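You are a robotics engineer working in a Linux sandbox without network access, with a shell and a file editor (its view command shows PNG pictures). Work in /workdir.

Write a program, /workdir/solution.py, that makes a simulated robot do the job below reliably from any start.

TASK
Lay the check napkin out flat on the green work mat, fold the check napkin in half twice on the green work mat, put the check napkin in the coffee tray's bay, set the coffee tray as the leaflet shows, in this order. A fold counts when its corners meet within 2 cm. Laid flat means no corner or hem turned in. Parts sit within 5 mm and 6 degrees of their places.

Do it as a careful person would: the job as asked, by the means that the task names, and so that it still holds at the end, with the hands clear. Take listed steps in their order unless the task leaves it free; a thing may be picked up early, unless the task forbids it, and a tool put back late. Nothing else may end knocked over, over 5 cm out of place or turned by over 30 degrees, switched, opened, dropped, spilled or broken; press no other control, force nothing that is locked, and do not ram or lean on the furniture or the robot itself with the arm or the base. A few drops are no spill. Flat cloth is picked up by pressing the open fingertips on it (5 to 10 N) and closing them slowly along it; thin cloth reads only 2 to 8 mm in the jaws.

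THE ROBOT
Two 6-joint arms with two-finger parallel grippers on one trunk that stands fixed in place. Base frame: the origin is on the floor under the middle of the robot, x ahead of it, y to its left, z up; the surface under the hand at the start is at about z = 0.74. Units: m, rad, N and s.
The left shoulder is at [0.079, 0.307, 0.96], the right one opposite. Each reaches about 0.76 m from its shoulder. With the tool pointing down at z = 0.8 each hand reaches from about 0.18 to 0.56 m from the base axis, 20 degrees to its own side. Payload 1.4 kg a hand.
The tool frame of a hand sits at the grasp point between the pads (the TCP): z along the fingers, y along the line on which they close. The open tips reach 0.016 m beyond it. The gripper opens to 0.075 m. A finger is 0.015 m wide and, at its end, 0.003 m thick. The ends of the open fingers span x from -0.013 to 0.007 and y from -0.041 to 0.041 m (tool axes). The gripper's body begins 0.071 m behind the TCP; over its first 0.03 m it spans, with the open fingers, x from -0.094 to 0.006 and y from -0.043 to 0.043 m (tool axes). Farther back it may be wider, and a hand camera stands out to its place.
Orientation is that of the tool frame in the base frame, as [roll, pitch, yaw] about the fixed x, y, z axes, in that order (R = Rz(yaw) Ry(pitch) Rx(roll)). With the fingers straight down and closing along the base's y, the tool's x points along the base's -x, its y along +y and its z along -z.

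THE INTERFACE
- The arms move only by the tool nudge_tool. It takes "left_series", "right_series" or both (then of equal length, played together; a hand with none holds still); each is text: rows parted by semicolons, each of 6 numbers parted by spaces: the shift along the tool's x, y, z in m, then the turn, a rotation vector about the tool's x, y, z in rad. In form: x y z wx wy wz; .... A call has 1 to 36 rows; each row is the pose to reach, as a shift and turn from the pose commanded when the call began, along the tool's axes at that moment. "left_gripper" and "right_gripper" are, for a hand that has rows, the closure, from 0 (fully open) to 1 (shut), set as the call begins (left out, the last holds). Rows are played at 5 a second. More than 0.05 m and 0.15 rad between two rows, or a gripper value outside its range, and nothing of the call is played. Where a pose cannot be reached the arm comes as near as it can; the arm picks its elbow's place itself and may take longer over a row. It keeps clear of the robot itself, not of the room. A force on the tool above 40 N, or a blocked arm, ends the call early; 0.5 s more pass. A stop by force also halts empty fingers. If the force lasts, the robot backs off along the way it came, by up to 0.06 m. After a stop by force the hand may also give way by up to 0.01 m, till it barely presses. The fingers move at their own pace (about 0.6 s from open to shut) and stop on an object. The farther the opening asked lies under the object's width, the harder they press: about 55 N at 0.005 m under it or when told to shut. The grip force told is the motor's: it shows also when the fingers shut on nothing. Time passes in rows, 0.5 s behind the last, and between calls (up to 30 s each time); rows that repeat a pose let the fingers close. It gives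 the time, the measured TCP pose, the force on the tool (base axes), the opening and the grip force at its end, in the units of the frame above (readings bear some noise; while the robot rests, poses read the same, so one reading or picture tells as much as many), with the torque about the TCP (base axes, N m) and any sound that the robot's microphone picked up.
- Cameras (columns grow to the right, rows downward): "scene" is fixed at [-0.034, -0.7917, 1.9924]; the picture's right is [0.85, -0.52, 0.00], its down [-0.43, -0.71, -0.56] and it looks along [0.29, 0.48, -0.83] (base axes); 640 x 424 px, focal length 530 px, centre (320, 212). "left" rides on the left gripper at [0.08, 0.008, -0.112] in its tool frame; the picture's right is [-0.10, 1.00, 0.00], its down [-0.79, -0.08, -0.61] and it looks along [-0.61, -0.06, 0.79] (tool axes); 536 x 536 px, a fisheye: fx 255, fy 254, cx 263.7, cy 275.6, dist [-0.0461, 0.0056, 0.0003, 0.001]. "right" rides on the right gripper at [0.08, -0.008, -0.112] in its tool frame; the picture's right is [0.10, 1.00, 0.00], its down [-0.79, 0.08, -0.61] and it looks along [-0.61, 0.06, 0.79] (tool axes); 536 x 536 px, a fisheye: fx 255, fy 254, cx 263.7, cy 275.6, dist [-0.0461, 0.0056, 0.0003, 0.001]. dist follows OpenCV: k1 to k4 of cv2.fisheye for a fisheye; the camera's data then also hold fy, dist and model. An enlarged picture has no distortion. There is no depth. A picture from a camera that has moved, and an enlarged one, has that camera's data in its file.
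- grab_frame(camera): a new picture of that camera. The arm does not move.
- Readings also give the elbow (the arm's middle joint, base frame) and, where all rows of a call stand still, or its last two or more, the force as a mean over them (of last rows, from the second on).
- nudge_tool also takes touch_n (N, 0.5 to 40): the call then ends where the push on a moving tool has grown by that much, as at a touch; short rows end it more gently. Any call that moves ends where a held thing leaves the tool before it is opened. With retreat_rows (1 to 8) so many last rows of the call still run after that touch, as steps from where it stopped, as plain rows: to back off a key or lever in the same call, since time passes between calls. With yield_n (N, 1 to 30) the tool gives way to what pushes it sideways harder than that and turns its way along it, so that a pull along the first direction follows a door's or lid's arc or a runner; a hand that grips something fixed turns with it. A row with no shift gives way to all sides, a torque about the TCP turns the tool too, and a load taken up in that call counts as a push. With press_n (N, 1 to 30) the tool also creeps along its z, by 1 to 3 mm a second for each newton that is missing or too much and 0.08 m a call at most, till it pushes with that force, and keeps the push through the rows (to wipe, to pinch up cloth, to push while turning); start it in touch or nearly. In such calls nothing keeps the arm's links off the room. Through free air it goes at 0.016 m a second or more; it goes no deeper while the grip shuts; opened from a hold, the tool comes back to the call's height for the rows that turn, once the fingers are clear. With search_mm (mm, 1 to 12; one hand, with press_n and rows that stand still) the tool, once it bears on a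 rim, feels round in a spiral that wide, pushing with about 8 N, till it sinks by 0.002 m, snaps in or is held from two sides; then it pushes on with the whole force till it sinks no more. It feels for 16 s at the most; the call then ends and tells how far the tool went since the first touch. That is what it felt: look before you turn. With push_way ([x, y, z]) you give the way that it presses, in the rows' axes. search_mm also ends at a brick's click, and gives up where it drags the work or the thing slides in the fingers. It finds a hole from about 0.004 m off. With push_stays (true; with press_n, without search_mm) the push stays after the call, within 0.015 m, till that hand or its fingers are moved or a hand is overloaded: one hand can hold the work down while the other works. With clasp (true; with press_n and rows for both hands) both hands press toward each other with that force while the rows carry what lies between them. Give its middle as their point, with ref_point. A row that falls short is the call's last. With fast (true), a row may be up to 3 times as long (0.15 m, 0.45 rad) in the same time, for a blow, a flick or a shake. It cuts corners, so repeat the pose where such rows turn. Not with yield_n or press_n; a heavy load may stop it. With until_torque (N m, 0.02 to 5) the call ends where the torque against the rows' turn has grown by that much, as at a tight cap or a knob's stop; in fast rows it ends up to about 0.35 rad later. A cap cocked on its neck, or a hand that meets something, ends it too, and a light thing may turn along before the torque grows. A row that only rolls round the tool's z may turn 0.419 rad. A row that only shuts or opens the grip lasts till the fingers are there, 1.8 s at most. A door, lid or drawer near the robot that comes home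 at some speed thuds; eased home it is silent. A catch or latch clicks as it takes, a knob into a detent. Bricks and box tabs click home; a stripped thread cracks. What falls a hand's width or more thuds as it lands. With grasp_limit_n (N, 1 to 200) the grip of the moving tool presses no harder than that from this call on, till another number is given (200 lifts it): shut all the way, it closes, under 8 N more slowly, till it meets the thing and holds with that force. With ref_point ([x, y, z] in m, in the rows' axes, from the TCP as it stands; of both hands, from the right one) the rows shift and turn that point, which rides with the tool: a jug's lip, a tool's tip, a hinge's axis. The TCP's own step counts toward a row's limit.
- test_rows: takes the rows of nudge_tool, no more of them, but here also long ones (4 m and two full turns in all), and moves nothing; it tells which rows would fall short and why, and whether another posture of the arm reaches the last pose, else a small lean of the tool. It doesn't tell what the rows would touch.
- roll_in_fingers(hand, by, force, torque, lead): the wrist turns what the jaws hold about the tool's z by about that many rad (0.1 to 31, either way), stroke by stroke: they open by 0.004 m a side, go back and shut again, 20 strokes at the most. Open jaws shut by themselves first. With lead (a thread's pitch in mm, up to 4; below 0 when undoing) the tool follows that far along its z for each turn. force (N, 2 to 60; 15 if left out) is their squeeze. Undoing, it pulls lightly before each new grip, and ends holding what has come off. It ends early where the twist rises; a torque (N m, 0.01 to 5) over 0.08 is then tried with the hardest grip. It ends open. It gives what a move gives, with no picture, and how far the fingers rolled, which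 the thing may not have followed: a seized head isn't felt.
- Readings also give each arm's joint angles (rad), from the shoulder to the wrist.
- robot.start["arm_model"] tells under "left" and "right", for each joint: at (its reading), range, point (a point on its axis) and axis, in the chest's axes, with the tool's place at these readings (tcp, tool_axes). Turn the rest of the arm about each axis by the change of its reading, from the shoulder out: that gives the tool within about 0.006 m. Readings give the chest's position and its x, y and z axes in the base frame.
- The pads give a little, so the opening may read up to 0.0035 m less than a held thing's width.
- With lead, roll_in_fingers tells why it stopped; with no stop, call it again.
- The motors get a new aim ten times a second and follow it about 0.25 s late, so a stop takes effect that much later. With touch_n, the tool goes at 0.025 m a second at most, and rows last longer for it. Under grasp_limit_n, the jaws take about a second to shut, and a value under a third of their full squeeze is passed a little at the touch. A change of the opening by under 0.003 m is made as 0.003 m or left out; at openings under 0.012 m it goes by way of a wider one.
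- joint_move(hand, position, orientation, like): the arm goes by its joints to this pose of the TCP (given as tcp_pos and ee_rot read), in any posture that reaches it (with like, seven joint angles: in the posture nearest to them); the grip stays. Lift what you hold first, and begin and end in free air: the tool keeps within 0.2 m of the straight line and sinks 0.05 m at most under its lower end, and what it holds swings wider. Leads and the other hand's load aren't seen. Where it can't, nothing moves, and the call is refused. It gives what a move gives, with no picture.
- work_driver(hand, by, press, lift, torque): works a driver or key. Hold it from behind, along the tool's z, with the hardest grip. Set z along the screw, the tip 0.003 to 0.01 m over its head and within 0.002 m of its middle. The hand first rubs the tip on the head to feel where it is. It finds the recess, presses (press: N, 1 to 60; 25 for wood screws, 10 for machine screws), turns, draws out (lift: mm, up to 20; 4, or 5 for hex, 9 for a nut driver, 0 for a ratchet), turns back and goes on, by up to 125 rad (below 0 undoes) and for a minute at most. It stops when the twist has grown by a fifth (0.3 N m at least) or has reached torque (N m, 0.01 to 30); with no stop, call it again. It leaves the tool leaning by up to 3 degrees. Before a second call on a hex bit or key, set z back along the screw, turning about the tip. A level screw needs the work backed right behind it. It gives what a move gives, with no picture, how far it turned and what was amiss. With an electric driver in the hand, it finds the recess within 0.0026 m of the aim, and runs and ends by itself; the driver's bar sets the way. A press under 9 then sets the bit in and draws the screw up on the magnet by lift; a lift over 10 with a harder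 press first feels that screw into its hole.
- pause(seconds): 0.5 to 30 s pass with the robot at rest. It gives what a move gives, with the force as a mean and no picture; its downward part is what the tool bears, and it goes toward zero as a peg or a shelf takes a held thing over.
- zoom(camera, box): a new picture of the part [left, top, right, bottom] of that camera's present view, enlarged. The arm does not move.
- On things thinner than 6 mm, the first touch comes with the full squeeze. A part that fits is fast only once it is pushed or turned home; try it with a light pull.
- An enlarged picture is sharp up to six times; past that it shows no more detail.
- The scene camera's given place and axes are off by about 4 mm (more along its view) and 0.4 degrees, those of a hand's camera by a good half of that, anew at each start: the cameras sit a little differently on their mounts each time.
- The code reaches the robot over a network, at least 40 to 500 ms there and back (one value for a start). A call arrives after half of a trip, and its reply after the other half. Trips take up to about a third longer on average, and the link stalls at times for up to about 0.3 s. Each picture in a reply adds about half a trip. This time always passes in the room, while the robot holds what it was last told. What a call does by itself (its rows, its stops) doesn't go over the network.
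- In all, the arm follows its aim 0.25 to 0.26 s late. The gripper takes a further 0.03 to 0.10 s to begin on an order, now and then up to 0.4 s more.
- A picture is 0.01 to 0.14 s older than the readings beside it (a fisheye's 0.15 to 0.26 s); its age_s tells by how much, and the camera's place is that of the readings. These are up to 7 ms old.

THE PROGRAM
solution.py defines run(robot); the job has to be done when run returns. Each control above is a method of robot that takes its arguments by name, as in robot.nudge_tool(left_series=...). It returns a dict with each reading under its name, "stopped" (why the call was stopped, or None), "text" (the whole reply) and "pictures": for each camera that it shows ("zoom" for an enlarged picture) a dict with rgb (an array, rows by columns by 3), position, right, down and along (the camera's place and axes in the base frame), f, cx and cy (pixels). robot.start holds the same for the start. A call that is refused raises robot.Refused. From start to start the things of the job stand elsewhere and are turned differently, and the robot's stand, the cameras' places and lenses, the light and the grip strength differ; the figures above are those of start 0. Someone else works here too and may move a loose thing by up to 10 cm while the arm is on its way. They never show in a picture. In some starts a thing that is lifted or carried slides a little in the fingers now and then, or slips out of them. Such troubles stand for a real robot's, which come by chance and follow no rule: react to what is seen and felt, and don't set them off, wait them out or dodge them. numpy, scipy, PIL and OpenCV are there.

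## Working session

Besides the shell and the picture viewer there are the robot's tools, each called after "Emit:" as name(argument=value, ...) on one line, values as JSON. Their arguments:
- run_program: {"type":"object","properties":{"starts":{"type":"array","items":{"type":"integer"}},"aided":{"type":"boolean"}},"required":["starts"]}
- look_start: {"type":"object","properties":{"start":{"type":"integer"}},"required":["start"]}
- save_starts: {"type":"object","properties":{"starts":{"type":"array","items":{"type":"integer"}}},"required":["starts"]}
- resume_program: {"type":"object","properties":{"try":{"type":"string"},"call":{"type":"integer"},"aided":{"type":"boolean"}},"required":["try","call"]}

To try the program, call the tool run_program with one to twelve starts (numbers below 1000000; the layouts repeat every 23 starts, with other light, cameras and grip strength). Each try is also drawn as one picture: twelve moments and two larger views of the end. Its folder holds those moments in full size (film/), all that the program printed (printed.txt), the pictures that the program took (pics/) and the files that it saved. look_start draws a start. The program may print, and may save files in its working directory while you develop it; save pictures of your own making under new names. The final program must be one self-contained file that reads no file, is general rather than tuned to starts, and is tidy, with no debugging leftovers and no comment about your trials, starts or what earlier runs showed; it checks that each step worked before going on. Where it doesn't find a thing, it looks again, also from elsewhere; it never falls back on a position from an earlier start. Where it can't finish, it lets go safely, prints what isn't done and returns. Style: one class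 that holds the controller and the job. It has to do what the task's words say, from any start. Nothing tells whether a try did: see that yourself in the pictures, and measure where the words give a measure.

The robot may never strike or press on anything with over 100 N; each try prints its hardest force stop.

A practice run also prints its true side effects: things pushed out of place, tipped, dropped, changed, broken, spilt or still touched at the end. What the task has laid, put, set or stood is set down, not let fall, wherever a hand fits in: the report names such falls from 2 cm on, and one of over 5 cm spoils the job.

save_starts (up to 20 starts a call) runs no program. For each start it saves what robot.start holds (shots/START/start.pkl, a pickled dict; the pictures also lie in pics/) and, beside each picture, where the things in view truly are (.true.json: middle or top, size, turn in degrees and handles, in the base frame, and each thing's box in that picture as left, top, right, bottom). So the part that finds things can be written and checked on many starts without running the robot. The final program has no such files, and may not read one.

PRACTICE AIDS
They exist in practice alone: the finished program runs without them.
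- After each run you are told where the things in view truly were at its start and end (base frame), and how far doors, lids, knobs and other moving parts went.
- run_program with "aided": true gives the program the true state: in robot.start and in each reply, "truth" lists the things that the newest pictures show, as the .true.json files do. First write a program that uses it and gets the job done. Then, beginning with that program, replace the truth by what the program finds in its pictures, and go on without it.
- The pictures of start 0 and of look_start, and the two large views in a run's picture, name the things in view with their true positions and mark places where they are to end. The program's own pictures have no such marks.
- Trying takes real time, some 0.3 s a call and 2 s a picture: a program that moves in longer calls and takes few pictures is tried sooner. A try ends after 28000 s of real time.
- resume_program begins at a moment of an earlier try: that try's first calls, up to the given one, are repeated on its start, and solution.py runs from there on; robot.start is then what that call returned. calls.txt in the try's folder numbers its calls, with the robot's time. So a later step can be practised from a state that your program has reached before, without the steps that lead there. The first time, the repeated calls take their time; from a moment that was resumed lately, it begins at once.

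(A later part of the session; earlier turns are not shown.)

```bash
cd /workdir; cat src/d_napkin.py src/k_motion.py
```

```text
# ---------------------------------------------------------------- finding the napkin

def disc(radius):
    size = 2 * int(round(radius / CELL)) + 1
    return cv2.getStructuringElement(cv2.MORPH_ELLIPSE, (size, size))


def grown(mask, radius):
    """The mask grown by a radius, or shrunk where that is negative."""
    change = cv2.dilate if radius > 0 else cv2.erode
    return change(mask.astype(np.uint8), disc(abs(radius))) > 0


def blurred(image, sigma):
    return cv2.GaussianBlur(image.astype(np.float32), (0, 0), sigma / CELL)


def unhidden(view, points):
    """Which points lie in the picture and clear of the camera's own gripper."""
    pixels = project(view, points)
    free = ((pixels > 0) & (pixels < np.array(view["rgb"].shape[1::-1]) - 1)).all(-1)
    if "hand" in view:
        tip, axes = view["hand"]
        eye = (view["position"] - tip) @ axes
        rays = (points - view["position"]) @ axes
        x, y, _ = np.moveaxis(eye + rays * (-eye[2] / np.maximum(rays[..., 2:], 1e-3)), -1, 0)
        beside = np.abs(y) - view["opening"] / 2
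        past = 0.009 - x
        free &= (past < 0) | (beside > 0.006 + 0.7 * past) | ((beside < -0.004 - 0.1 * past) & (past < 0.1))
    return free


def cloth_mask(rgb, free):
    """The largest patch of red and white check on the green mat."""
    green = free & (greenness(rgb) > 0.06)
    if green.sum() < 500:
        return np.zeros_like(free)
    red, blue = (tint - np.median(tint[green]) for tint in tints(rgb))
    light = free * rgb[..., 0] / np.median(rgb[green, 0])
    spots = (red - blurred(np.clip(red, 0.25, 1), 0.008) > 0.1) & (red > 0.5) & (red + 2 * blue > 0.4)
    spots = grown(grown(spots & (light > 0.55), -0.002), 0.002)
    white = (light > 1.35) | (free & (rgb[..., 0] > 245))
    rough = grown(spots, 0.026) & (red > 0.12) & (white | ((light > 0.5) & (red > 0.3)))
    count, labels = cv2.connectedComponents(grown(grown(rough, -0.004), 0.004).astype(np.uint8))
    votes = np.bincount(labels[spots], minlength=count + 1)[1:]
    if votes.max() < 40:
        return np.zeros_like(free)
    rough = binary_fill_holes(grown(grown(rough & grown(labels == 1 + votes.argmax(), 0.008), 0.004), -0.004))
    halfway = sum(change(rgb[..., 0], disc(0.008)) for change in (cv2.erode, cv2.dilate)) / 2
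    mask = binary_fill_holes(grown(rough, -0.004) | (rough & (rgb[..., 0] > halfway)))
    return blurred(mask, 0.002) > 0.5


def within(pose, half, places):
    """Which places lie in a rectangle of these half sides."""
    return (np.abs(unplaced(pose, places)) < half).all(-1)


def weave_of(rgb, mask, places):
    """A complex field: its angle is four times the weave's heading, its size tells how plain
    the check is there (near one where the cloth lies flat)."""
    weight = blurred(mask, 0.016) + 1e-3
    red = tints(rgb)[0]
    red = mask * (red - blurred(mask * red, 0.016) / weight)
    headings = np.arange(0, 180, 7.5)
    phases = [2 * np.pi / CHECK * places @ way(heading) for heading in headings]
    waves = np.array([np.hypot(blurred(red * np.cos(p), 0.016), blurred(red * np.sin(p), 0.016)) for p in phases])
    pairs = waves[:12] * waves[12:]
    field = np.tensordot(np.exp(4j * np.radians(headings[:12])), pairs, 1)
    return field / (0.55 * blurred(red ** 2, 0.016) * weight + 1e-6)


def read_napkin(view, middle, off_limits, half=0.29):
    """What a view shows of the napkin round a place, or None. Off_limits lists rectangles."""
    places = grid(middle, half, CELL)
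    rgb = from_above(view, places, TABLE + 0.002)
    free = unhidden(view, at_height(places, TABLE))
    for pose, sides in off_limits:
        free &= ~within(pose, sides, places)
    mask = cloth_mask(rgb, free) & free
    contours = cv2.findContours(mask.astype(np.uint8), cv2.RETR_EXTERNAL, cv2.CHAIN_APPROX_NONE)[0]
    if mask.sum() * CELL ** 2 < 0.003:
        return None
    cells = max(contours, key=len)[:, 0, ::-1]
    free[[0, -1]] = free[:, [0, -1]] = False
    return {"places": places, "rgb": rgb, "free": free, "mask": mask, "outline": places[tuple(cells.T)],
            "cut": grown(~free, 0.004)[tuple(cells.T)], "middle": places[mask].mean(0),
            "area": mask.sum() * (CELL / NAPKIN) ** 2, "weave": weave_of(rgb, mask, places),
            "depth": cv2.distanceTransform(mask.astype(np.uint8), cv2.DIST_L2, 5) * CELL - CELL / 2}


def looked_up(napkin, name, places):
    """The values of one of the napkin's maps at places."""
    cells = np.rint((places - napkin["places"][0, 0]) / CELL).astype(int)
    return napkin[name][tuple(np.moveaxis(np.clip(cells, 0, len(napkin["mask"]) - 1), -1, 0))]


def tips_of(napkin):
    """The outline's outer vertices, anticlockwise."""
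    hull = cv2.convexHull(napkin["outline"].astype(np.float32))
    return cv2.approxPolyDP(hull, 0.007, True)[:, 0].astype(float)


def hems_of(napkin):
    """Stretches of the outline along which the cloth lies flat with its weave running that way.
    Gives the worth of each and, near its two ends, a place to pinch and the hem's heading there;
    the cloth lies to the left of that heading."""
    hems, outline = [], napkin["outline"]
    for start, end in permutations(tips_of(napkin), 2):
        span, along = length(end - start), unit(end - start)
        inward = along @ about_z(-90)[:2, :2]
        ahead, deep = (outline - start) @ along, (outline - start) @ inward
        if not 0.6 * NAPKIN < span < 1.15 * NAPKIN or deep.min() < -0.04:
            continue
        run = np.arange(0, span, CELL)
        line = start + run[:, None] * along
        depths = np.arange(-0.042, 0.04, CELL / 2)
        inset = depths[looked_up(napkin, "mask", line[:, None] + depths[:, None] * inward).argmax(1)]
        edge = line + np.convolve(np.pad(inset, 10, "edge"), np.full(21, 1 / 21), "valid")[:, None] * inward
        headings = heading_of(np.gradient(edge, axis=0))
        weave = looked_up(napkin, "weave", edge + 0.02 * inward) * np.exp(-4j * np.radians(headings))
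        fit = (weave / np.maximum(np.abs(weave), 0.6)).real - 0.04 * np.maximum(np.abs(wrap(headings - heading_of(along))) - 12, 0)
        # The sides that meet the hem tell where its corners are, even if these are turned in.
        first, last = (2 * outermost(ahead[deep < 0.045]) - outermost(ahead[deep < 0.09]) for outermost in (np.min, np.max))
        ends = [np.where((run > 0.02) & (run < span - 0.02), np.minimum(fit, 0.5) - 15 * np.abs(run - wanted), -9).argmax()
                for wanted in (min(first, 0) + STUB, max(last, span) - STUB)]
        if fit[ends].min() > 0 and ends[1] - ends[0] > 0.16 / CELL:
            worth = (run[ends[1]] - run[ends[0]]) * (fit[ends].min() + np.maximum(fit, 0).mean()) / 2
            hems.append((worth, [(edge[i] + 0.008 * inward, headings[i] + np.degrees(np.angle(weave[i])) / 4) for i in ends]))
    return sorted(hems, key=lambda hem: -hem[0])


def quadrangle(napkin):
    """The four corners (anticlockwise) where the outline's sides meet, how far the cloth falls
    short of each, and how far the outline strays from its sides."""
    outline = napkin["outline"]
    corners = cv2.boxPoints(cv2.minAreaRect(outline.astype(np.float32))).astype(float)
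    corners = corners[np.argsort(heading_of(corners - corners.mean(0)))]
    for _ in range(2):
        sides = np.roll(corners, -1, 0) - corners
        normals = unit(sides) @ about_z(90)[:2, :2]
        offsets = outline[:, None] - corners
        off, run = (offsets * normals).sum(2), (offsets * unit(sides)).sum(2)
        inner = (run > 0.02) & (run < length(sides) - 0.02) & (np.abs(off).argmin(1)[:, None] == range(4))
        if inner.sum(0).min() < 8:
            return corners, np.ones(4), 1.0
        lines = np.array([cv2.fitLine(outline[own].astype(np.float32), cv2.DIST_L1, 0, 1e-4, 1e-4)[:, 0]
                          for own in inner.T], float)
        normals = lines[:, :2] @ about_z(90)[:2, :2]
        levels = (normals * lines[:, 2:]).sum(1)
        corners = np.array([np.linalg.lstsq(normals[[i - 1, i]], levels[[i - 1, i]], rcond=None)[0] for i in range(4)])
    return corners, length(outline[:, None] - corners).min(0), np.abs(off[inner]).max()


def side_middles(napkin):
    corners = quadrangle(napkin)[0]
    return (corners + np.roll(corners, 1, 0)) / 2


def halving_thread(napkin, heading):
    """Both ends, the right one first, of the thread that halves the napkin and runs about this
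    way. It is followed by the pattern, so that skew and wrinkles don't mislead."""
    places, mask = napkin["places"], napkin["mask"]
    red = tints(napkin["rgb"])[0]
    red = mask * (red - blurred(mask * red, 0.016) / (blurred(mask, 0.016) + 1e-3))
    rate = 2 * np.pi / CHECK
    across = max(way(heading + 90 + np.arange(-8, 8.1, 0.5)),
                 key=lambda direction: abs((red * np.exp(-1j * rate * places @ direction)).sum()))
    wave = red * np.exp(-1j * rate * places @ across)
    wave = (blurred(wave.real, 0.016) + 1j * blurred(wave.imag, 0.016)) / wave.sum()
    counted = {**napkin, "count": places @ across + np.angle(wave) / rate}
    outline = napkin["outline"]
    count = looked_up(counted, "count", outline)
    aside = (outline - napkin["middle"]) @ way(heading)
    ahead = (outline - napkin["middle"]) @ across
    half = np.mean([np.median(count[(np.abs(aside) < 0.09) & (side * ahead > 0)]) for side in (-1, 1)])
    return [outline[(side * aside > 0) & (np.abs(count - half) < 0.008)].mean(0) for side in (-1, 1)]


def shift_between(before, after, place, reach=0.04):
    """How far the cloth round a place lies shifted in a later reading, and the share that fits."""
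    def marks(napkin, places):
        red = tints(looked_up(napkin, "rgb", places))[0]
        mask = looked_up(napkin, "mask", places)
        return (mask * (1 + 0.25 * np.tanh((red - np.median(red[mask])) / 0.15)) if mask.any() else mask).astype(np.float32)

    small, large = grid(place, 0.19, CELL), grid(place, 0.19 + reach, CELL)
    old, new = marks(before, small), marks(after, large)
    old_free, new_free = (looked_up(n, "free", p).astype(np.float32) for n, p in ((before, small), (after, large)))
    weight = old_free * (0.06 + np.exp(-(length(small - place) / 0.07) ** 2)).astype(np.float32)
    squares, overlap, count = (cv2.matchTemplate(a * new_free, b * weight, cv2.TM_CCORR) for a, b in
                               ((new ** 2, 1), (new, old), (1, old ** 2)))
    shifts = grid((0, 0), reach, CELL)
    fit = 2 * overlap / (squares + count + 0.02 * (weight * old ** 2).sum() + 1e-6)
    merit = fit - length(shifts) ** 2 * 10
    near = np.maximum(merit - merit.max() + 0.004, 0) * (length(shifts - shifts.reshape(-1, 2)[merit.argmax()]) < 0.005)
    return np.tensordot(near, shifts, 2) / near.sum(), fit.flat[merit.argmax()]

class Trouble(Exception):
    """A step did not work."""


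class CoffeeJob:
    """Controls the two arms and does the job."""

    def __init__(self, robot):
        self.robot = robot
        self.reply = robot.start
        self.arms = {hand: self.make_arm(hand) for hand in HANDS}
        self.mounts = {hand: self.mount(hand, robot.start["pictures"][hand]) for hand in HANDS}
        self.goal = {}
        self.sightings = []     # of the cork insert; the calibration rests on them
        self.trays = []         # each pose in which the coffee tray was seen, the present one last
        self.tray_moved = True
        self.mat_edge = None
        self.crockery = None
        self.tried = []         # where the napkin was last taken hold of
        for hand in HANDS:
            self.take_reading_as_goal(hand)

    # ------------------------------------------------------------ moving

    def make_arm(self, hand):
        model, chest = self.reply["arm_model"][hand], np.array(self.reply["chest position"])
        limits = np.array(model["range"])[JOINTS]
        arm = {"at": np.array(model["at"])[JOINTS], "axis": unit(np.array(model["axis"])[JOINTS]),
               "point": np.array(model["point"])[JOINTS] + chest, "tcp": model["tcp"] + chest,
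               "axes": Rotation.from_matrix(np.transpose(model["tool_axes"])).as_matrix(),
               "low": limits[:, 0] + [0.1, 0.1, 0.45, 0.1, 0.1, 0.06],
               "high": limits[:, 1] - [0.1, 0.1, 0.1, 0.07, 0.1, 0.06], "error": np.zeros(12)}
        return {**arm, "home": inverse(arm, [0.35, 0.3 * SIDE[hand], 0.9], pointing(0))[0]}

    def shoulder(self, hand):
        return self.arms[hand]["point"][0, :2]

    def reading(self, hand):
        """Joint angles, TCP and tool axes as the motors tell them."""
        return (np.array(self.reply[f"{hand}_joint angles"])[JOINTS],
                np.array(self.reply[f"{hand}_tcp_pos"]),
                Rotation.from_euler("xyz", self.reply[f"{hand}_ee_rot"]).as_matrix())

    def corrected(self, hand, reading, error):
        joints, tcp, axes = reading
        model_tcp, model_axes = forward(self.arms[hand], joints[None])[:2]
        tip, true_axes, _ = true_pose(self.arms[hand], joints[None], error)
        return tip[0] + tcp - model_tcp[0], true_axes[0] @ model_axes[0].T @ axes

    def pose(self, hand):
        return self.corrected(hand, self.reading(hand), self.arms[hand]["error"])

    def width(self, hand):
        return self.reply[f"{hand}_grip_width"]

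    def take_reading_as_goal(self, hand):
        joints, tcp, axes = self.reading(hand)
        self.arms[hand].update(joints=joints, sent=joints, aim=(tcp, axes), lag=np.zeros(6))
        self.goal[hand] = self.pose(hand)

    def move(self, paths, pace=0.045, hold=0, opening=None, push=None, **options):
        """Lead hands through poses, in step with each other. Paths maps a hand to one pose or to
        a list; opening maps a hand to its jaws' width; push to a force that it ends with."""
        paths = {h: path if isinstance(path, list) else [path] for h, path in paths.items()}
        rows = {hand: [self.goal[hand]] for hand in paths}
        for targets in zip(*paths.values()):
            legs = [(rows[hand][-1], target) for hand, target in zip(paths, targets)]
            turns = [rotation_vector(start[1].T @ end[1]) for start, end in legs]
            count = int(np.ceil(max(1, *(length(end[0] - start[0]) / pace for start, end in legs),
                                    *(length(turn) / 0.13 for turn in turns))))
            for hand, (start, end), turn in zip(paths, legs, turns):
                rows[hand] += [(start[0] + share * (end[0] - start[0]), start[1] @ rotation(share * turn))
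                               for share in np.arange(1, count + 1) / count]
        plans = {hand: leaning_inverse(self.arms[hand], *map(np.array, zip(*rows[hand][1:])))
                 for hand in paths}
        if not all(reached.all() for _, reached in plans.values()):
            raise Trouble("a pose is out of reach")
        series = {}
        for hand, (joints, _) in plans.items():
            arm, series[hand] = self.arms[hand], []
            for row in joints:
                arm["lag"] = np.clip(arm["lag"] + row - arm["joints"], -FRICTION_LAG, FRICTION_LAG)
< truncated lines 282-335 >
...bian.T, np.r_[want - tip, rotation_vector(want_axes @ axes.T)])
                    trail = (arm["sent"] - arm["joints"] + miss) * np.sign(miss)
                    lag = np.sign(miss) * np.clip(trail, 0.7 * FRICTION_LAG, 3 * FRICTION_LAG)
                    arm["lag"] = np.where(np.abs(miss) > 0.002, lag, arm["sent"] - arm["joints"])
                    series[hand] = [arm["joints"] + arm["lag"]]
            if not series:
                return
            self.play(series)

    def raised(self, hand, z=CLEAR):
        tip, axes = self.goal[hand]
        return at_height(tip, max(tip[2], z)), axes

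    def travel(self, targets, height=CLEAR, **options):
        """Go up, across and down to poses."""
        self.move({hand: [self.raised(hand, height), (at_height(tip, max(tip[2], height)), axes), (tip, axes)]
                   for hand, (tip, axes) in targets.items()}, **options)

    def parked(self, hand):
        return at_height(self.shoulder(hand) + 0.24 * way(35 * SIDE[hand]), 0.97), pointing(20 * SIDE[hand], 10)

    def stance(self, hand, place, headings, heights=(TABLE, CLEAR), lean_cost=0.7, most_lean=45):
        """The cheapest (heading, lean) in which the hand reaches a place at these heights, or None.
        Headings holds (heading, cost) pairs."""
        bearing = heading_of(place[:2] - self.shoulder(hand))
        options = sorted((cost + lean_cost * lean + 0.1 * abs(wrap(heading - bearing)), wrap(heading), lean)
                         for heading, cost in headings if abs(wrap(heading - bearing)) < 108
                         for lean in range(0, most_lean + 1, 5))
        if not options:
            return None
        axes = np.array([pointing(heading, lean) for _, heading, lean in options])
        good = (place[0] + axes[:, 0] @ BULK[:, :3].T - BULK[:, 3]).min(1) > TRUNK
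        axes = axes @ rotation([0, 0.09, 0])        # pressing bends the wrist
        for z in heights:
            good &= inverse(self.arms[hand], np.tile(at_height(place, z), (len(axes), 1)), axes)[1]
        return options[good.argmax()][1:] if good.any() else None

    def room(self, poses, spare=0.0):
        """How far the arms in these poses stay from the crockery and, less a spare, from each other."""
        balls = []
        for hand, (tip, axes) in poses.items():
            joints = leaning_inverse(self.arms[hand], tip[None], axes[None])[0]
            tip, axes, _ = true_pose(self.arms[hand], joints, self.arms[hand]["error"])
            elbow, wrist = forward(self.arms[hand], joints)[2][0, 2:4]
            balls.append(np.r_[np.c_[tip + BULK[:, :3] @ axes[0].T, BULK[:, 3]],
                               np.c_[np.linspace(elbow, wrist, 6), np.full(6, 0.045)]])
        every = np.vstack(balls)
        beyond = np.c_[np.abs(unplaced(self.crockery, every)) - CROCKERY_HALF + 0.02, every[:, 2] - TABLE - 0.082]
        gaps = [length(np.maximum(beyond, 0)) - every[:, 3]]
        gaps += [length(a[:, None, :3] - b[:, :3]) - a[:, None, 3] - b[:, 3] - spare for a, b in permutations(balls, 2)]
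        return min(gap.min() for gap in gaps)

    def attempt(self, action, *arguments, **options):
        """Whether an action goes through."""
        try:
            action(*arguments, **options)
        except (Trouble, self.robot.Refused) as trouble:
            self.pr("ATTEMPT", trouble)
            return False
        return True

    def withdraw(self):
        """Take the hands to their parking poses. A call that ended early has left the motors'
        aim unknown, so each is given its pose outright."""
        for hand in HANDS + HANDS[:1]:
            self.attempt(self.travel, {hand: self.parked(hand)})
        for hand, arm in self.arms.items():
            tcp, axes = arm["aim"]
            self.attempt(lambda: setattr(self, "reply", self.robot.joint_move(
                hand=hand, position=list(tcp), orientation=list(Rotation.from_matrix(axes).as_euler("xyz")),
                like=list(np.insert(arm["sent"], 2, 0)))))
            self.pr("SYNC", hand, self.reply["text"][:150].replace("\n", " "), 1000 * (self.pose(hand)[0] - self.goal[hand][0]))

    # ------------------------------------------------------------ looking

    def look(self, camera):
        """A new view, taken at rest; a hand camera's place is corrected by the calibration."""
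        for _ in range(4):
            picture = self.robot.grab_frame(camera=camera)["pictures"][camera]
            view = {**picture, "camera": camera,
                    "axes": np.array([picture[axis] for axis in ("right", "down", "along")])}
            if camera == "scene":
                return view
            view.update(reading=self.reading(camera), opening=self.width(camera), mount=self.mount(camera, picture))
            if length(view["mount"][0] - self.mounts[camera][0]) < 0.001:
                break
            self.reply = self.robot.pause(seconds=0.5)
        return self.calibrated(view)

    def mount(self, hand, picture):
        """Where a hand's camera sits, from the fingertips and in the tool's axes."""
        _, tcp, axes = self.reading(hand)
        return ((picture["position"] - tcp) @ axes - [0, 0, TIP],
                np.array([picture[axis] for axis in ("right", "down", "along")]) @ axes)

    def calibrated(self, view):
        hand = view["camera"]
        if hand == "scene":
            return view
        error = self.arms[hand]["error"]
        tip, axes = self.corrected(hand, view["reading"], error)
        return {**view, "hand": (tip, axes), "position": tip + axes @ (view["mount"][0] + error[9:]),
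                "axes": view["mount"][1] @ axes.T}

    def viewpoint(self, hand, place, z=1.03, back=0.10, turn=0.0):
        """A pose from which the hand's camera sees a place clear of the fingers."""
        offset = place[:2] - self.shoulder(hand)
        reach = np.clip(length(offset) - back, 0.2, 0.42)
        lean = 20 + 60 * max(0, length(offset) - back - reach)
        return (at_height(self.shoulder(hand) + reach * unit(offset), z),
                pointing(heading_of(offset) + turn, min(lean, 45)))

    @property
    def tray(self):
        return self.trays[-1]

    def cork_middle(self):
        return placed(self.tray, [np.mean(CORK_SPAN[:2]), 0])

    def sight_tray(self, view, guess=None):
        """Find the cork insert in a view and add that to the calibration. Gives the coffee tray's
        pose as found and the view with its camera fitted to that pose, or None."""
        camera = view["camera"]
        if guess is None and self.trays:
            guess = self.tray
        if guess is None:
            area = (0.65, -0.2), (0.2, 0.35), np.arange(-48, 49, 4)
        else:
            area = placed(guess, [np.mean(CORK_SPAN[:2]), 0]), (0.13, 0.13), guess[2] + np.arange(-32, 33, 4)
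        known = camera == "scene" or any(s["camera"] == camera for s in self.sightings)
        trials = [view] if known else [shifted(view, np.r_[np.radians(tilt) * view["axes"][0], 0, 0, 0],
                                               view["hand"][0]) for tilt in (-8, -4, 0, 4, 8)]
        (score, tray), trial = max(((search_cork(t, *area), t) for t in trials), key=lambda r: r[0][0])
        if score < 0.33:
            return None
        if camera == "scene":
            pivot, frame = at_height(tray, CORK_TOP), np.eye(3)
            leeway, noise = [0.002, 0.002, 0.1, 0.03, 0.03, 0.001], [1, 1, 0.008, 0.01, 0.01, 1]
        else:
            frame = trial["axes"].T @ view["mount"][1]
            pivot = trial["position"] - frame @ view["mount"][0]
            leeway, noise = [0.03 if known else 0.1] * 2 + [0.1, 0.03, 0.03, 0.015], [0.006] * 3 + [0.0012] * 3
        change, covariance, share, miss = fit_cork(trial, tray, pivot, np.array(leeway))
        if share < 0.9 - score or share < 0.35 or miss > 0.42:
            return None
        if not self.trays or (known and (length(tray[:2] - self.tray[:2]) > 0.035
                                         or abs(tray[2] - self.tray[2]) > 8)):
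            self.tray_moved = True
        if self.tray_moved:
            self.trays.append(tray)
            self.tray_moved = False
        back = about_z(tray[2]).T
        self.sightings.append({
            "camera": camera, "reading": view.get("reading", (pivot, frame)), "tray": len(self.trays) - 1,
            "place": back @ (pivot + change[3:] - at_height(tray, 0.0)),
            "axes": back @ rotation(change[:3]) @ frame,
            "weight": np.linalg.cholesky(np.linalg.inv(4 * covariance + np.diag(np.square(noise)))).T})
        self.calibrate()
        return tray, shifted(trial, change, pivot)

    def calibrate(self):
        """Fit both arms' errors and the coffee tray's poses to the sightings."""
        def misses(state):
            errors, out = dict(zip(HANDS, state[:24].reshape(2, 12))), []
            for arm, error in zip(self.arms.values(), errors.values()):
                at_home = np.diff(forward(arm, arm["home"] + [0 * error[:6], error[:6]])[0], axis=0)[0]
                out.append((error + np.r_[np.zeros(6), at_home, 0, 0, 0]) / ARM_SPREAD)
            for seen in self.sightings:
                tray, camera = state[24:].reshape(-1, 3)[seen["tray"]], seen["camera"]
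                place, axes = seen["reading"][-2:]
                if camera != "scene":
                    place, axes = self.corrected(camera, seen["reading"], errors[camera])
                    place = place + axes @ errors[camera][9:]
                turn = about_z(tray[2])
                out.append(seen["weight"] @ np.r_[rotation_vector(turn @ seen["axes"] @ axes.T),
                                                  turn @ seen["place"] + at_height(tray, 0.0) - place])
            return np.concatenate(out)

        start = np.concatenate([self.arms[hand]["error"] for hand in HANDS] + self.trays)
        scale = np.r_[ARM_SPREAD, ARM_SPREAD, [0.01, 0.01, 2] * len(self.trays)]
        state = least_squares(misses, start, loss="soft_l1", f_scale=2, x_scale=scale, max_nfev=6).x
        self.trays = list(state[24:].reshape(-1, 3))
        for hand, error in zip(HANDS, state[:24].reshape(2, 12)):
            self.arms[hand]["error"] = error

    def survey(self):
        """Find the coffee tray, the mat and the crockery tray, and calibrate both hands."""
        self.travel({hand: self.parked(hand) for hand in HANDS}, opening=dict.fromkeys(HANDS, JAW))
        views = [self.look("scene")]
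        self.sight_tray(views[0])
        for hand, other in (("right", "left"), ("left", "right")):
            for attempt, (z, back, turn) in enumerate(((1.03, 0.14, 15), (0.98, 0.06, -15), (1.06, 0.18, 0),
                                                       (0.98, 0.02, 0), (1.06, 0.24, -25))):
                place = self.cork_middle() if self.trays else np.array([0.65, -0.4 + 0.1 * attempt])
                self.travel({hand: self.viewpoint(hand, place, z, back, turn), other: self.parked(other)}, hold=1)
                views.append(self.look(hand))
                self.sight_tray(views[-1])
                if sum(seen["camera"] == hand for seen in self.sightings) == 2:
                    break
            else:
                raise Trouble(f"the {hand} hand's camera doesn't find the coffee tray")
        for place in ((0.42, 0.25), (0.42, 0.45), (0.5, 0.1)):
            self.travel({"left": self.viewpoint("left", np.array(place))}, hold=1)
            views.append(self.look("left"))
            self.mat_edge, self.crockery, score = survey_mat([self.calibrated(view) for view in views], self.tray)
            self.pr('MAT',self.mat_edge,self.crockery,score)
            if score > 0.5:
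                return
        raise Trouble("the crockery tray isn't found")

    # ------------------------------------------------------------ sliding the coffee tray

    def find_tray(self, hand, guess=None):
        for z, back, turn in ((0.96, 0.12, 0), (1.04, 0.16, 20), (1.04, 0.08, -20)):
            cork = placed(self.tray if guess is None else guess, [np.mean(CORK_SPAN[:2]), 0])
            self.travel({hand: self.viewpoint(hand, cork, z, back, turn)}, hold=1)
            if self.sight_tray(self.look(hand), guess) or self.sight_tray(self.look("scene"), guess):
                return
        raise Trouble("the coffee tray isn't found")

    def rim_grip(self, poses):
        """A place on the bay's rim and the tool's axes, both in the tray's frame, by which the
        right hand can lead the tray through these poses."""
        grips = [((x, side * 0.1215), 0) for x in (-0.06, -0.11, -0.16) for side in (-1, 1)]
        grips += [((-0.2115, 0.0), turn) for turn in (90, -90)]
        for lean in (0, 10, 20, 30):
            for place, turn in grips:
                tips = [at_height(placed(pose, place), z) for pose in poses for z in (TABLE + 0.008, CLEAR)]
                axes = [pointing(pose[2] + turn, lean) for pose in poses for _ in range(2)]
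                if min(tip[0] for tip in tips) > 0.2 and inverse(self.arms["right"], tips, axes)[1].all():
                    return np.array(place), pointing(turn, lean)
        raise Trouble("the coffee tray's rim is out of reach")

    def slide_tray(self, target, within=0.02):
        """Slide the coffee tray over the table by its rim to a pose."""
        hand = "right"
        for _ in range(4):
            if length(self.tray[:2] - target[:2]) < within and abs(self.tray[2] - target[2]) < 8:
                return
            nearer = min(self.tray[0], target[0])
            route = [np.r_[nearer, self.tray[1:]], np.r_[nearer, target[1:]], target]
            place, axes = self.rim_grip([self.tray] + route)

            def on_rim(pose, z=TABLE + 0.0095):
                return at_height(placed(pose, place), z), about_z(pose[2]) @ axes

            self.travel({hand: on_rim(self.tray, TABLE + 0.07), "left": self.parked("left")},
                        opening={hand: 0.036}, hold=1)
            planned = self.tray
            self.sight_tray(self.look(hand))
            if length(self.tray[:2] - planned[:2]) > 0.02:
                continue
            self.move({hand: [on_rim(self.tray, TABLE + 0.04), on_rim(self.tray)]}, pace=0.02)
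            self.settle([hand], within=0.003, tries=2)
            self.jaws({hand: 0}, grasp_limit_n=200)
            if 0.003 < self.width(hand) < 0.012:
                start = self.tray
                steps = np.vstack([np.linspace(a, b, 6)[1:] for a, b in zip([start] + route, route)
                                   if length((b - a) * [1, 1, 0.002]) > 0.005])
                self.move({hand: [on_rim(pose) for pose in steps]}, pace=0.025)
                guess = target
            else:
                guess = self.tray
            self.jaws({hand: 0.03})
            self.tray_moved = True
            self.find_tray(hand, guess)
        raise Trouble("the coffee tray doesn't go where it should")
```

```bash
cd /workdir; cat src/l_cloth.py
```

```text
    # ------------------------------------------------------------ handling the napkin

    def read_napkin(self, view, middle, half=0.29):
        off_limits = [(self.tray, TRAY_HALF + 0.008), (self.crockery, CROCKERY_HALF + 0.008)]
        return read_napkin(view, middle, off_limits, half)

    def find_napkin(self):
        """Look at the napkin from above, and from elsewhere till a view shows all of it."""
        work = self.work + [NAPKIN / 2, 0]
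        place, best = self.napkin_at, None
        for hand, z, back, aside in (("right", 1.04, 0.12, 0), ("right", 1.08, 0.12, -0.15), ("left", 1.06, 0.12, 0.1),
                                     ("left", 1.08, 0.18, 0.25), ("right", 1.08, 0.18, -0.3)):
            place = place if best or place is self.napkin_at and not aside else work + [0, aside]
            self.travel({h: self.viewpoint(h, place, z, back) if h == hand else self.parked(h) for h in HANDS}, hold=1)
            napkin = self.read_napkin(self.look(hand), place)
            if napkin and (not best or napkin["area"] > best["area"] or napkin["cut"].sum() < 8):
                best, place = napkin, napkin["middle"]
                if napkin["cut"].sum() < 8:
                    break
        if not best:
            raise Trouble("the napkin isn't found")
        self.napkin_at = best["middle"]
        return best

    def refined(self, hand, napkin, place):
        """A place on the napkin, corrected by a close look from the hand that hovers over it."""
        closer = self.read_napkin(self.look(hand), place, 0.25)
        ahead = -0.012 * self.goal[hand][1][:2, 0]
        shift, fit = shift_between(napkin, closer, place + ahead) if closer else (np.zeros(2), 0)
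        self.pr("SHIFT", hand, shift, fit)
        if fit < 0.7 or length(shift) > 0.035:
            raise Trouble("the napkin has moved")
        return place + shift

    def holds_cloth(self, hand):
        return 0.0007 < self.width(hand) < 0.02

    def press_on_cloth(self, grips, shifts=None, opening=None):
        """Press the fingertips on the mat. The arms give a little toward their shoulders."""
        poses = {}
        for hand, (place, *stance) in grips.items():
            place = place + 0.002 * unit(place - self.shoulder(hand)) + (shifts[hand] if shifts else 0)
            poses[hand] = standing(place, 0.002, *stance)
        self.move(poses, pace=0.015, opening=opening, push=dict.fromkeys(grips, -7 * UP), slips=True)

    def work_jaws(self, grips, start, end, outward):
        """Take the pressed jaws from one opening to another, while each hand moves so that only
        its outward fingertip slides."""
        for width in np.linspace(start, end, 5)[1:]:
            shifts = {hand: (width - start) / 2 * outward[hand] for hand in grips}
            self.press_on_cloth(grips, shifts, dict.fromkeys(grips, width) if end > start else None)
            if end < start:
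                self.jaws(dict.fromkeys(grips, width), grasp_limit_n=30, slips=True)

    def hover(self, grips, opening):
        """Go over grips, which map a hand to (place, heading, lean[, tilt]), to look closely."""
        poses = {hand: standing(place, 0.085, *stance) for hand, (place, *stance) in grips.items()}
        self.travel({**{hand: self.parked(hand) for hand in HANDS}, **poses},
                    opening=dict.fromkeys(grips, opening), hold=1)

    def pinch(self, napkin, grips, outward=None):
        """Pinch up the napkin at the grips over which the hands hover. With outward, only the
        fingertip on that side slides."""
        grips = {hand: (self.refined(hand, napkin, place), *stance) for hand, (place, *stance) in grips.items()}
        self.move({hand: standing(place, 0.022, *stance) for hand, (place, *stance) in grips.items()}, pace=0.03)
        self.settle(grips, within=0.002, tries=2)
        self.press_on_cloth(grips)
        self.snap("press")
        if outward:
            self.work_jaws(grips, SCOOP, 0, outward)
        for limit in (30, 200):
            self.jaws(dict.fromkeys(grips, 0), grasp_limit_n=limit, slips=True)
        self.snap("shut")
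        self.move({hand: self.raised(hand, TABLE + 0.012) for hand in grips}, pace=0.01, slips=True)
        self.pr("W", [self.width(hand) for hand in grips])
        if not all(map(self.holds_cloth, grips)):
            raise Trouble("a pinch came up empty")

    def scoop(self, napkin, edge, inward, heading):
        """Take all layers at an edge: one fingertip holds them down while the other, set on the
        mat beside them, pushes them up against it. Gives the place of the grip."""
        grips = {"right": (edge + (PLEAT - SCOOP / 2) * inward, heading, 0, 2.5 * inward @ way(heading + 90))}
        self.hover(grips, SCOOP)
        self.pinch(napkin, grips, {"right": -inward})
        return self.goal["right"][0][:2]

    def stroke_out(self, start, outward):
        """Pin the cloth at a place with one fingertip and stroke it outward with the other."""
        headings = [(heading_of(outward) + turn, 0) for turn in (-90, 90)]
        stances = {hand: self.stance(hand, start + 0.035 * outward, headings, (TABLE, TABLE + 0.06)) for hand in HANDS}
        hand = min(HANDS[::-1], key=lambda hand: stances[hand][1] if stances[hand] else 90)
        if not stances[hand]:
            raise Trouble("the napkin is out of reach")
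        heading, lean = stances[hand]
        stance = heading, lean, self.P.get("tilt", 3.5) * outward @ way(heading + 90)
        self.travel({**{other: self.parked(other) for other in HANDS}, hand: standing(start, 0.035, *stance)},
                    TABLE + 0.06, opening={hand: 0})
        self.settle([hand], within=0.003, tries=1)
        self.press_on_cloth({hand: (start, *stance)})
        self.snap("pinned")
        self.work_jaws({hand: (start, *stance)}, 0, 0.072, {hand: outward})
        self.snap("stroked")
        self.move({hand: self.raised(hand, TABLE + 0.06)})
        self.lay4("stroked")

    def let_go(self, opening=PINCH):
        self.jaws(dict.fromkeys(HANDS, opening))
        self.snap("open")
        self.move({hand: self.raised(hand) for hand in HANDS})

    def span(self):
        return length(self.pose("left")[0] - self.pose("right")[0])

    def held(self, grips, middle, z, span, along=90, lean=10):
        """Both hands' poses, with the line from the right to the left one turned to a heading."""
        turn = wrap(along - heading_of(grips["left"][0] - grips["right"][0]))
        poses = {}
        for hand, (_, heading, _) in grips.items():
            place = middle + SIDE[hand] * span / 2 * way(along)
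            bearing = heading_of(place - self.shoulder(hand))
            heading = bearing + np.clip(wrap(heading - bearing) + turn, -103, 103)
            facing = -SIDE[hand] * way(along) @ way(heading)
            poses[hand] = at_height(place, TABLE + z), pointing(heading, lean + facing * np.clip(250 * (0.24 - span), 0, 25))
        return poses

    def lay(self, grips, start, end, drop, span, tilt, stubs=False):
        """Lay what hangs by its drop from both hands, drawing it from one place to another. The
        fingertips tilt ahead, so that a hem can't roll under, or back, so that a fold lies even.
        Where stubs hang beside the grips, the hands swing inward as these land."""
        run, back = length(end - start), unit(start - end)
        spare = max(run - drop - 0.02, 0)
        steps = [(run, drop + 0.015, 0), (run - 0.03 - 0.7 * spare, drop - 0.015 - 0.2 * spare, 0),
                 (0.058 + 0.5 * spare, 0.055, 0)]
        if stubs:
            swing = np.clip(span - 0.178, 0, 0.052)
            steps += [(0.03, 0.042, 0), (0.012, 0.034, 0), (0.01, 0.02, 0.7 * swing), (0.008, 0.008, swing),
                      (0.008, 0.004, swing), (0, 0.004, 0)]
        else:
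            steps += [(0.008 + 0.5 * spare, 0.02, 0), (0.004, 0.012, 0), (0, 0.006, 0)]
        tilted = rotation(np.radians(tilt) * np.cross(UP, np.r_[back, 0]))
        poses = [{hand: (tip, tilted @ axes if z < 0.06 else axes)
                  for hand, (tip, axes) in self.held(grips, end + short * back, z, span - slack).items()}
                 for short, z, slack in steps]
        self.move(poses[0], pace=0.035, hold=3)
        for part, pace in ((poses[1:5], 0.028), (poses[5:], 0.007)) if stubs else ((poses[1:], 0.028),):
            self.move({hand: [pose[hand] for pose in part] for hand in HANDS}, pace=pace)
        self.snap("down")

    def grips_near(self, hand, napkin, tip, line):
        """Grips on a tip of the outline, as (cost, (place, heading, lean)). A pinch takes best
        where it closes along the weave with both fingertips on the cloth."""
        places = napkin["places"][napkin["mask"] & (length(napkin["places"] - tip) < 0.06)]
        places = places[np.argsort(length(places - tip))]
        weave = looked_up(napkin, "weave", places).mean()
        inward = unit(places.mean(0) - tip)
        options = [(tip + 0.02 * inward, heading_of(inward) + turn, cost)
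                   for turn, cost in ((0, 50), (180, 55), (45, 75), (-45, 75), (90, 90), (-90, 90))]
        for heading in np.degrees(np.angle(weave)) / 4 + np.arange(0, 360, 90) if abs(weave) > 0.4 else ():
            feet = placed(np.r_[0, 0, heading], [[-0.006, 0.02], [0.01, 0.02], [-0.006, -0.02], [0.01, -0.02]])
            fits = looked_up(napkin, "depth", places[:, None] + feet).min(1) > 0.005
            if fits.any() and length(places[fits.argmax()] - tip) < 0.048:
                options.append((places[fits.argmax()], heading, 12 * abs(np.sin(np.radians(heading - line)))))
        grips = []
        for place, heading, cost in sorted(options, key=lambda option: option[2]):
            stance = len(grips) < 3 and self.stance(
                hand, place, [(heading + turn, abs(turn)) for turn in (0, 10, -10)], most_lean=40)
            for lean in (stance[1], stance[1] + 20) if stance else ():
                if lean <= 40:
                    grips.append((cost + 0.7 * lean, (place, stance[0], lean)))
        return grips

    def has_room(self, grips):
        """Whether the hands can take these grips and carry the napkin by them."""
        span = length(grips["left"][0] - grips["right"][0])
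        poses = [{hand: standing(place, z, *stance) for hand, (place, *stance) in grips.items()} for z in (0, 0.11)]
        poses.append(self.held(grips, self.work + [0.15, 0], 0.33, span - PINCH))
        return span > 0.12 and all(self.room(pose, spare=0.025) > 0.008 for pose in poses)

    def hem_grips(self, napkin, tried):
        """Grips that close along the best far hem near its two ends, or None. Hems near the places
        in tried come last."""
        plans = []
        for worth, ends in hems_of(napkin) if napkin["area"] > 0.37 else ():
            grips = {}
            for hand, (place, heading) in zip(HANDS, ends[::-1]):
                stance = self.stance(hand, place, [(heading - 90 + turn, abs(turn)) for turn in (0, 10, -10)])
                if stance and abs(wrap(heading - 90)) < 65:
                    grips[hand] = place, *stance
            if len(grips) == 2 and self.has_room(grips):
                middle = (ends[0][0] + ends[1][0]) / 2
                cost = sum(0.1 * abs(heading) + 0.2 * lean for _, heading, lean in grips.values())
                cost += sum(25 * (length(middle - place) < 0.07) for place in tried)
                plans.append((500 * worth - cost, len(plans), grips))
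                self.pr("  hem", round(500 * worth), round(cost), [(g[0].round(3), round(g[1]), g[2]) for g in grips.values()])
        return max(plans)[2] if plans and max(plans)[0] > 0 else None

    def tip_grips(self, napkin, tried):
        """Grips on both ends of the napkin's longest reach that the hands can get at."""
        pairs = [(length(left - right) - 0.1 * abs(unit(left - right)[0])
                  - sum(0.2 * (length((left + right) / 2 - place) < 0.03) for place in tried), left, right)
                 for left, right in permutations(tips_of(napkin), 2) if left[1] > right[1]]
        for _, left, right in sorted(pairs, key=lambda pair: -pair[0]):
            line = heading_of(left - right)
            choices = product(self.grips_near("left", napkin, left, line), self.grips_near("right", napkin, right, line))
            for choice in sorted(choices, key=lambda choice: choice[0][0] + choice[1][0]):
                grips = dict(zip(HANDS, (grip for _, grip in choice)))
                if self.has_room(grips):
                    return grips
        raise Trouble("the napkin is out of reach")

    def hang(self, grips, middle):
        """Lift the napkin and draw it taut between the hands. Gives their distance."""
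        over = np.array([self.work[0] + 0.15, middle])
        span = min(self.span() - 0.006, 0.28)
        self.travel(self.held(grips, over, 0.345, span), height=TABLE + 0.15, pace=0.035)
        while span < 0.34 and span - self.span() < 0.006:
            span += 0.008 if span < 0.25 else 0.015
            self.move(self.held(grips, over, 0.345, span))
        self.pr("SPAN", span, self.span())
        self.nap("hang")
        return self.span() - 0.003

    def spread_by_tips(self, napkin, grips):
        """Lift the heap by two tips and draw it out toward the robot. Gives where it was held."""
        self.hover(grips, PINCH)
        self.pinch(napkin, grips)
        span = self.hang(grips, self.work[1])
        end = self.work + [0.026, 0]
        self.lay(grips, self.work + [0.36, 0], end, 0.24 if span > 0.3 else 0.3, span, 30)
        self.let_go()
        return end

    def spread_by_hem(self, napkin, grips):
        """Lift the napkin by a hem, lay it down with the same face up and stroke out the pinches.
        Gives where it was held."""
        left, right = (grips[hand][0] for hand in HANDS)
        self.hover(grips, PINCH)
        self.pinch(napkin, {"left": grips["left"]})
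        tip, axes = self.goal["left"]
        self.move({"left": (at_height(tip[:2] + 0.015 * unit(right - left), TABLE + 0.04), axes)}, pace=0.015)
        self.pinch(napkin, {"right": grips["right"]})
        span = self.hang(grips, self.work[1])
        start, end = self.work - [0.05, 0], self.work + [0.31, 0]
        down = {}
        for hand in HANDS:
            place = end + SIDE[hand] * span / 2 * way(90)
            down[hand] = place, *(self.stance(hand, place, [(0, 0), (-10 * SIDE[hand], 10)], (TABLE, TABLE + 0.05)) or (0, 45))
        self.lay(grips, start, end, 0.32, span, max(lean for _, _, lean in down.values()) - 10, stubs=True)
        self.press_on_cloth(down)
        self.work_jaws(down, 0, PINCH + 0.002, {hand: SIDE[hand] * way(90) for hand in HANDS})
        self.snap("ironed")
        self.move({hand: self.raised(hand) for hand in HANDS})
        return end

    def spread(self, napkin):
        """One pass toward lying flat: by a hem if one can be had, else by two tips."""
        grips, spread = self.hem_grips(napkin, self.tried), self.spread_by_hem
        if not grips:
            grips, spread = self.tip_grips(napkin, self.tried), self.spread_by_tips
        self.tried = self.tried[-3:] + [(grips["left"][0] + grips["right"][0]) / 2]
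        self.tried = [spread(napkin, grips)]
        self.napkin_at = self.work + [NAPKIN / 2, 0]

    def fold_lengthwise(self, napkin):
        """Pinch up both ends of the middle line, lift the napkin by them and lay it down double."""
        middles = side_middles(napkin)
        first = (middles @ way(90)).argmax()
        right, left = halving_thread(napkin, heading_of(middles[first] - middles[first - 2]))
        line = heading_of(left - right)
        grips = {hand: (end - SIDE[hand] * 0.012 * way(line), line + 90 + 90 * SIDE[hand], 10)
                 for hand, end in zip(HANDS, (left, right))}
        self.hover(grips, PINCH)
        self.pinch(napkin, grips)
        left, right = (self.goal[hand][0][:2] for hand in HANDS)
        span = length(left - right)
        self.move(self.held(grips, (left + right) / 2, 0.205, span, line), pace=0.025)
        self.pr("SPAN", span, self.span())
        self.nap("hang")
        self.lay(grips, self.fold_at + [0.255, 0], self.fold_at, 0.175, span, -25)
        self.let_go(0.02)
        self.napkin_at = self.fold_at + [NAPKIN / 4, 0]

    def fold_over(self, napkin):
        """Carry one end of the doubled napkin over onto the other and stroke it out. The outer
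        layer has the longer way round the fold, so the end at which it stands out is taken."""
        hand = "right"
        right, left = sorted(side_middles(napkin), key=lambda middle: middle[1])[::3]
        heading = heading_of(left - right) - 90
        near, far = halving_thread(napkin, heading)
        fold, hems = sorted(side_middles(napkin), key=lambda middle: middle[0])[::3]
        self.pr("SLANT %.0f" % (2000 * (far - hems - near + fold) @ unit(left - right)))
        start, end = (right, left) if (far - hems - near + fold) @ (left - right) > 0 else (left, right)
        across = unit(end - start)
        landing = end - (PLEAT + 0.002) * across
        self.hover({hand: (landing, heading)}, SCOOP)
        landing = self.refined(hand, napkin, landing)
        grip = self.scoop(napkin, start, across, heading)
        radius = length(landing - grip) / 2
        self.move({hand: [standing(grip + (1 - np.cos(angle)) / 2 * (landing - grip),
                                   0.013 + 0.85 * radius * np.sin(angle) ** 1.3, heading)
                          for angle in np.radians([15, 35, 60, 90, 120, 145, 165, 180])]}, pace=0.02)
        self.snap("down")
        self.lay4("down")
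        self.jaws({hand: 0.03})
        self.move({hand: self.raised(hand, TABLE + 0.06)})
        self.lay4("open")
        for back, aside in self.P.get("strokes", ((0.042, 0), (0.025, 0.062), (0.005, 0))):
            self.stroke_out(landing - back * across + aside * way(heading), across)
        self.napkin_at = end - NAPKIN / 4 * across

    def put_in_bay(self, napkin):
        """Take the folded napkin by its far hems, turn it to the right and draw it over the rim
        into the bay. Held by its hems, its layers can't shift."""
        hand = "right"
        folds, hems = sorted(side_middles(napkin), key=lambda middle: middle[0])[::3]
        heading = heading_of(hems - folds) + 90
        grip = self.scoop(napkin, hems, unit(folds - hems), heading)
        self.travel({hand: standing(grip + [0.01, 0], 0.06, heading)}, TABLE + 0.06, pace=0.022)
        left = way(self.tray[2] + 90)
        end = placed(self.tray, [BAY, 0]) - (NAPKIN / 4 - PLEAT) * left
        rim = end + 0.19 * left
        turned = grip + min(length(rim - grip) / 2, 0.1) * unit(rim - grip) + [0.03, 0]
        self.move({hand: [standing(turned, 0.06, (heading + 2 * self.tray[2]) / 3)] + [
            standing(place, z, self.tray[2]) for place, z in ((rim, 0.06), (end + 0.04 * left, 0.06), (end, 0.026))]},
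            pace=0.022)
        self.jaws({hand: 0.06})
        self.move({hand: self.raised(hand)})

    def folds_in(self, napkin):
        """How many even folds the napkin's outline shows, or None where it isn't neat."""
        corners, short, stray = quadrangle(napkin)
        sides = np.sort(length(corners - np.roll(corners, 1, 0)))
        self.pr("QUAD area %.2f" % napkin["area"], corners.round(3).tolist(), "short", short.round(3), "stray %.3f" % stray, "sides", sides.round(3))
        for folds, (parts, leeway) in enumerate((([1, 1, 1, 1], 0.01), ([2, 2, 1, 1], 0.012), ([2, 2, 2, 2], 0.016))):
            if max(short.max(), stray) < leeway and np.abs(sides - NAPKIN / np.array(parts)).max() < leeway + 0.007:
                return folds
        return None

    def release_napkin(self):
        """After a failed step: set the napkin down, open the jaws and take the hands apart."""
        apart = 0.02 * unit((self.pose("left")[0] - self.pose("right")[0]) * [1, 1, 0])
        if self.room(self.goal) < 0.03:
            self.attempt(self.move, {hand: (tip + SIDE[hand] * apart, axes) for hand, (tip, axes) in self.goal.items()})
        holding = {hand: (at_height(tip, min(tip[2], TABLE + 0.03)), axes)
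                   for hand, (tip, axes) in self.goal.items() if self.holds_cloth(hand)}
        if holding:
            self.attempt(self.move, holding, pace=0.03)
        self.attempt(self.let_go)
        self.withdraw()

    def clear_the_mat(self):
        """Choose where to work, clear of the crockery, and slide the coffee tray to the right of it."""
        crockery = placed(self.crockery, CROCKERY_HALF * np.array([[1, -1], [-1, -1]]))[:, 1].min()
        self.work = np.array([max(self.mat_edge + 0.035, 0.295), min(0.0, crockery - 0.25)])
        x = max(self.mat_edge + 0.03, 0.305)
        self.fold_at = np.array([x, min(self.work[1], np.sqrt(0.512 ** 2 - (x + 0.066) ** 2) - 0.415)])
        self.napkin_at = self.work + [NAPKIN / 2, 0]
        self.slide_tray(np.array([self.work[0] + 0.2, min(self.work[1] - 0.42, self.fold_at[1] - 0.39), 0]))

    def do_napkin(self):
        """Flatten, fold and stow the napkin. A step that leaves it untidy starts this anew."""
        folds = None
        for _ in range(self.P.get("steps", 24)):
            try:
                napkin = self.find_napkin()
                seen = self.folds_in(napkin)
                folds = seen if seen == 0 or (folds is not None and seen in (folds, folds + 1)) else None
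                self.lay4("folds %s" % folds)
                if folds == 2:
                    return self.put_in_bay(napkin)
                {None: self.spread, 0: self.fold_lengthwise, 1: self.fold_over}[folds](napkin)
            except Trouble as trouble:
                self.pr("FAILED", trouble)
                self.release_napkin()
        raise Trouble("the napkin doesn't come out neat")
```

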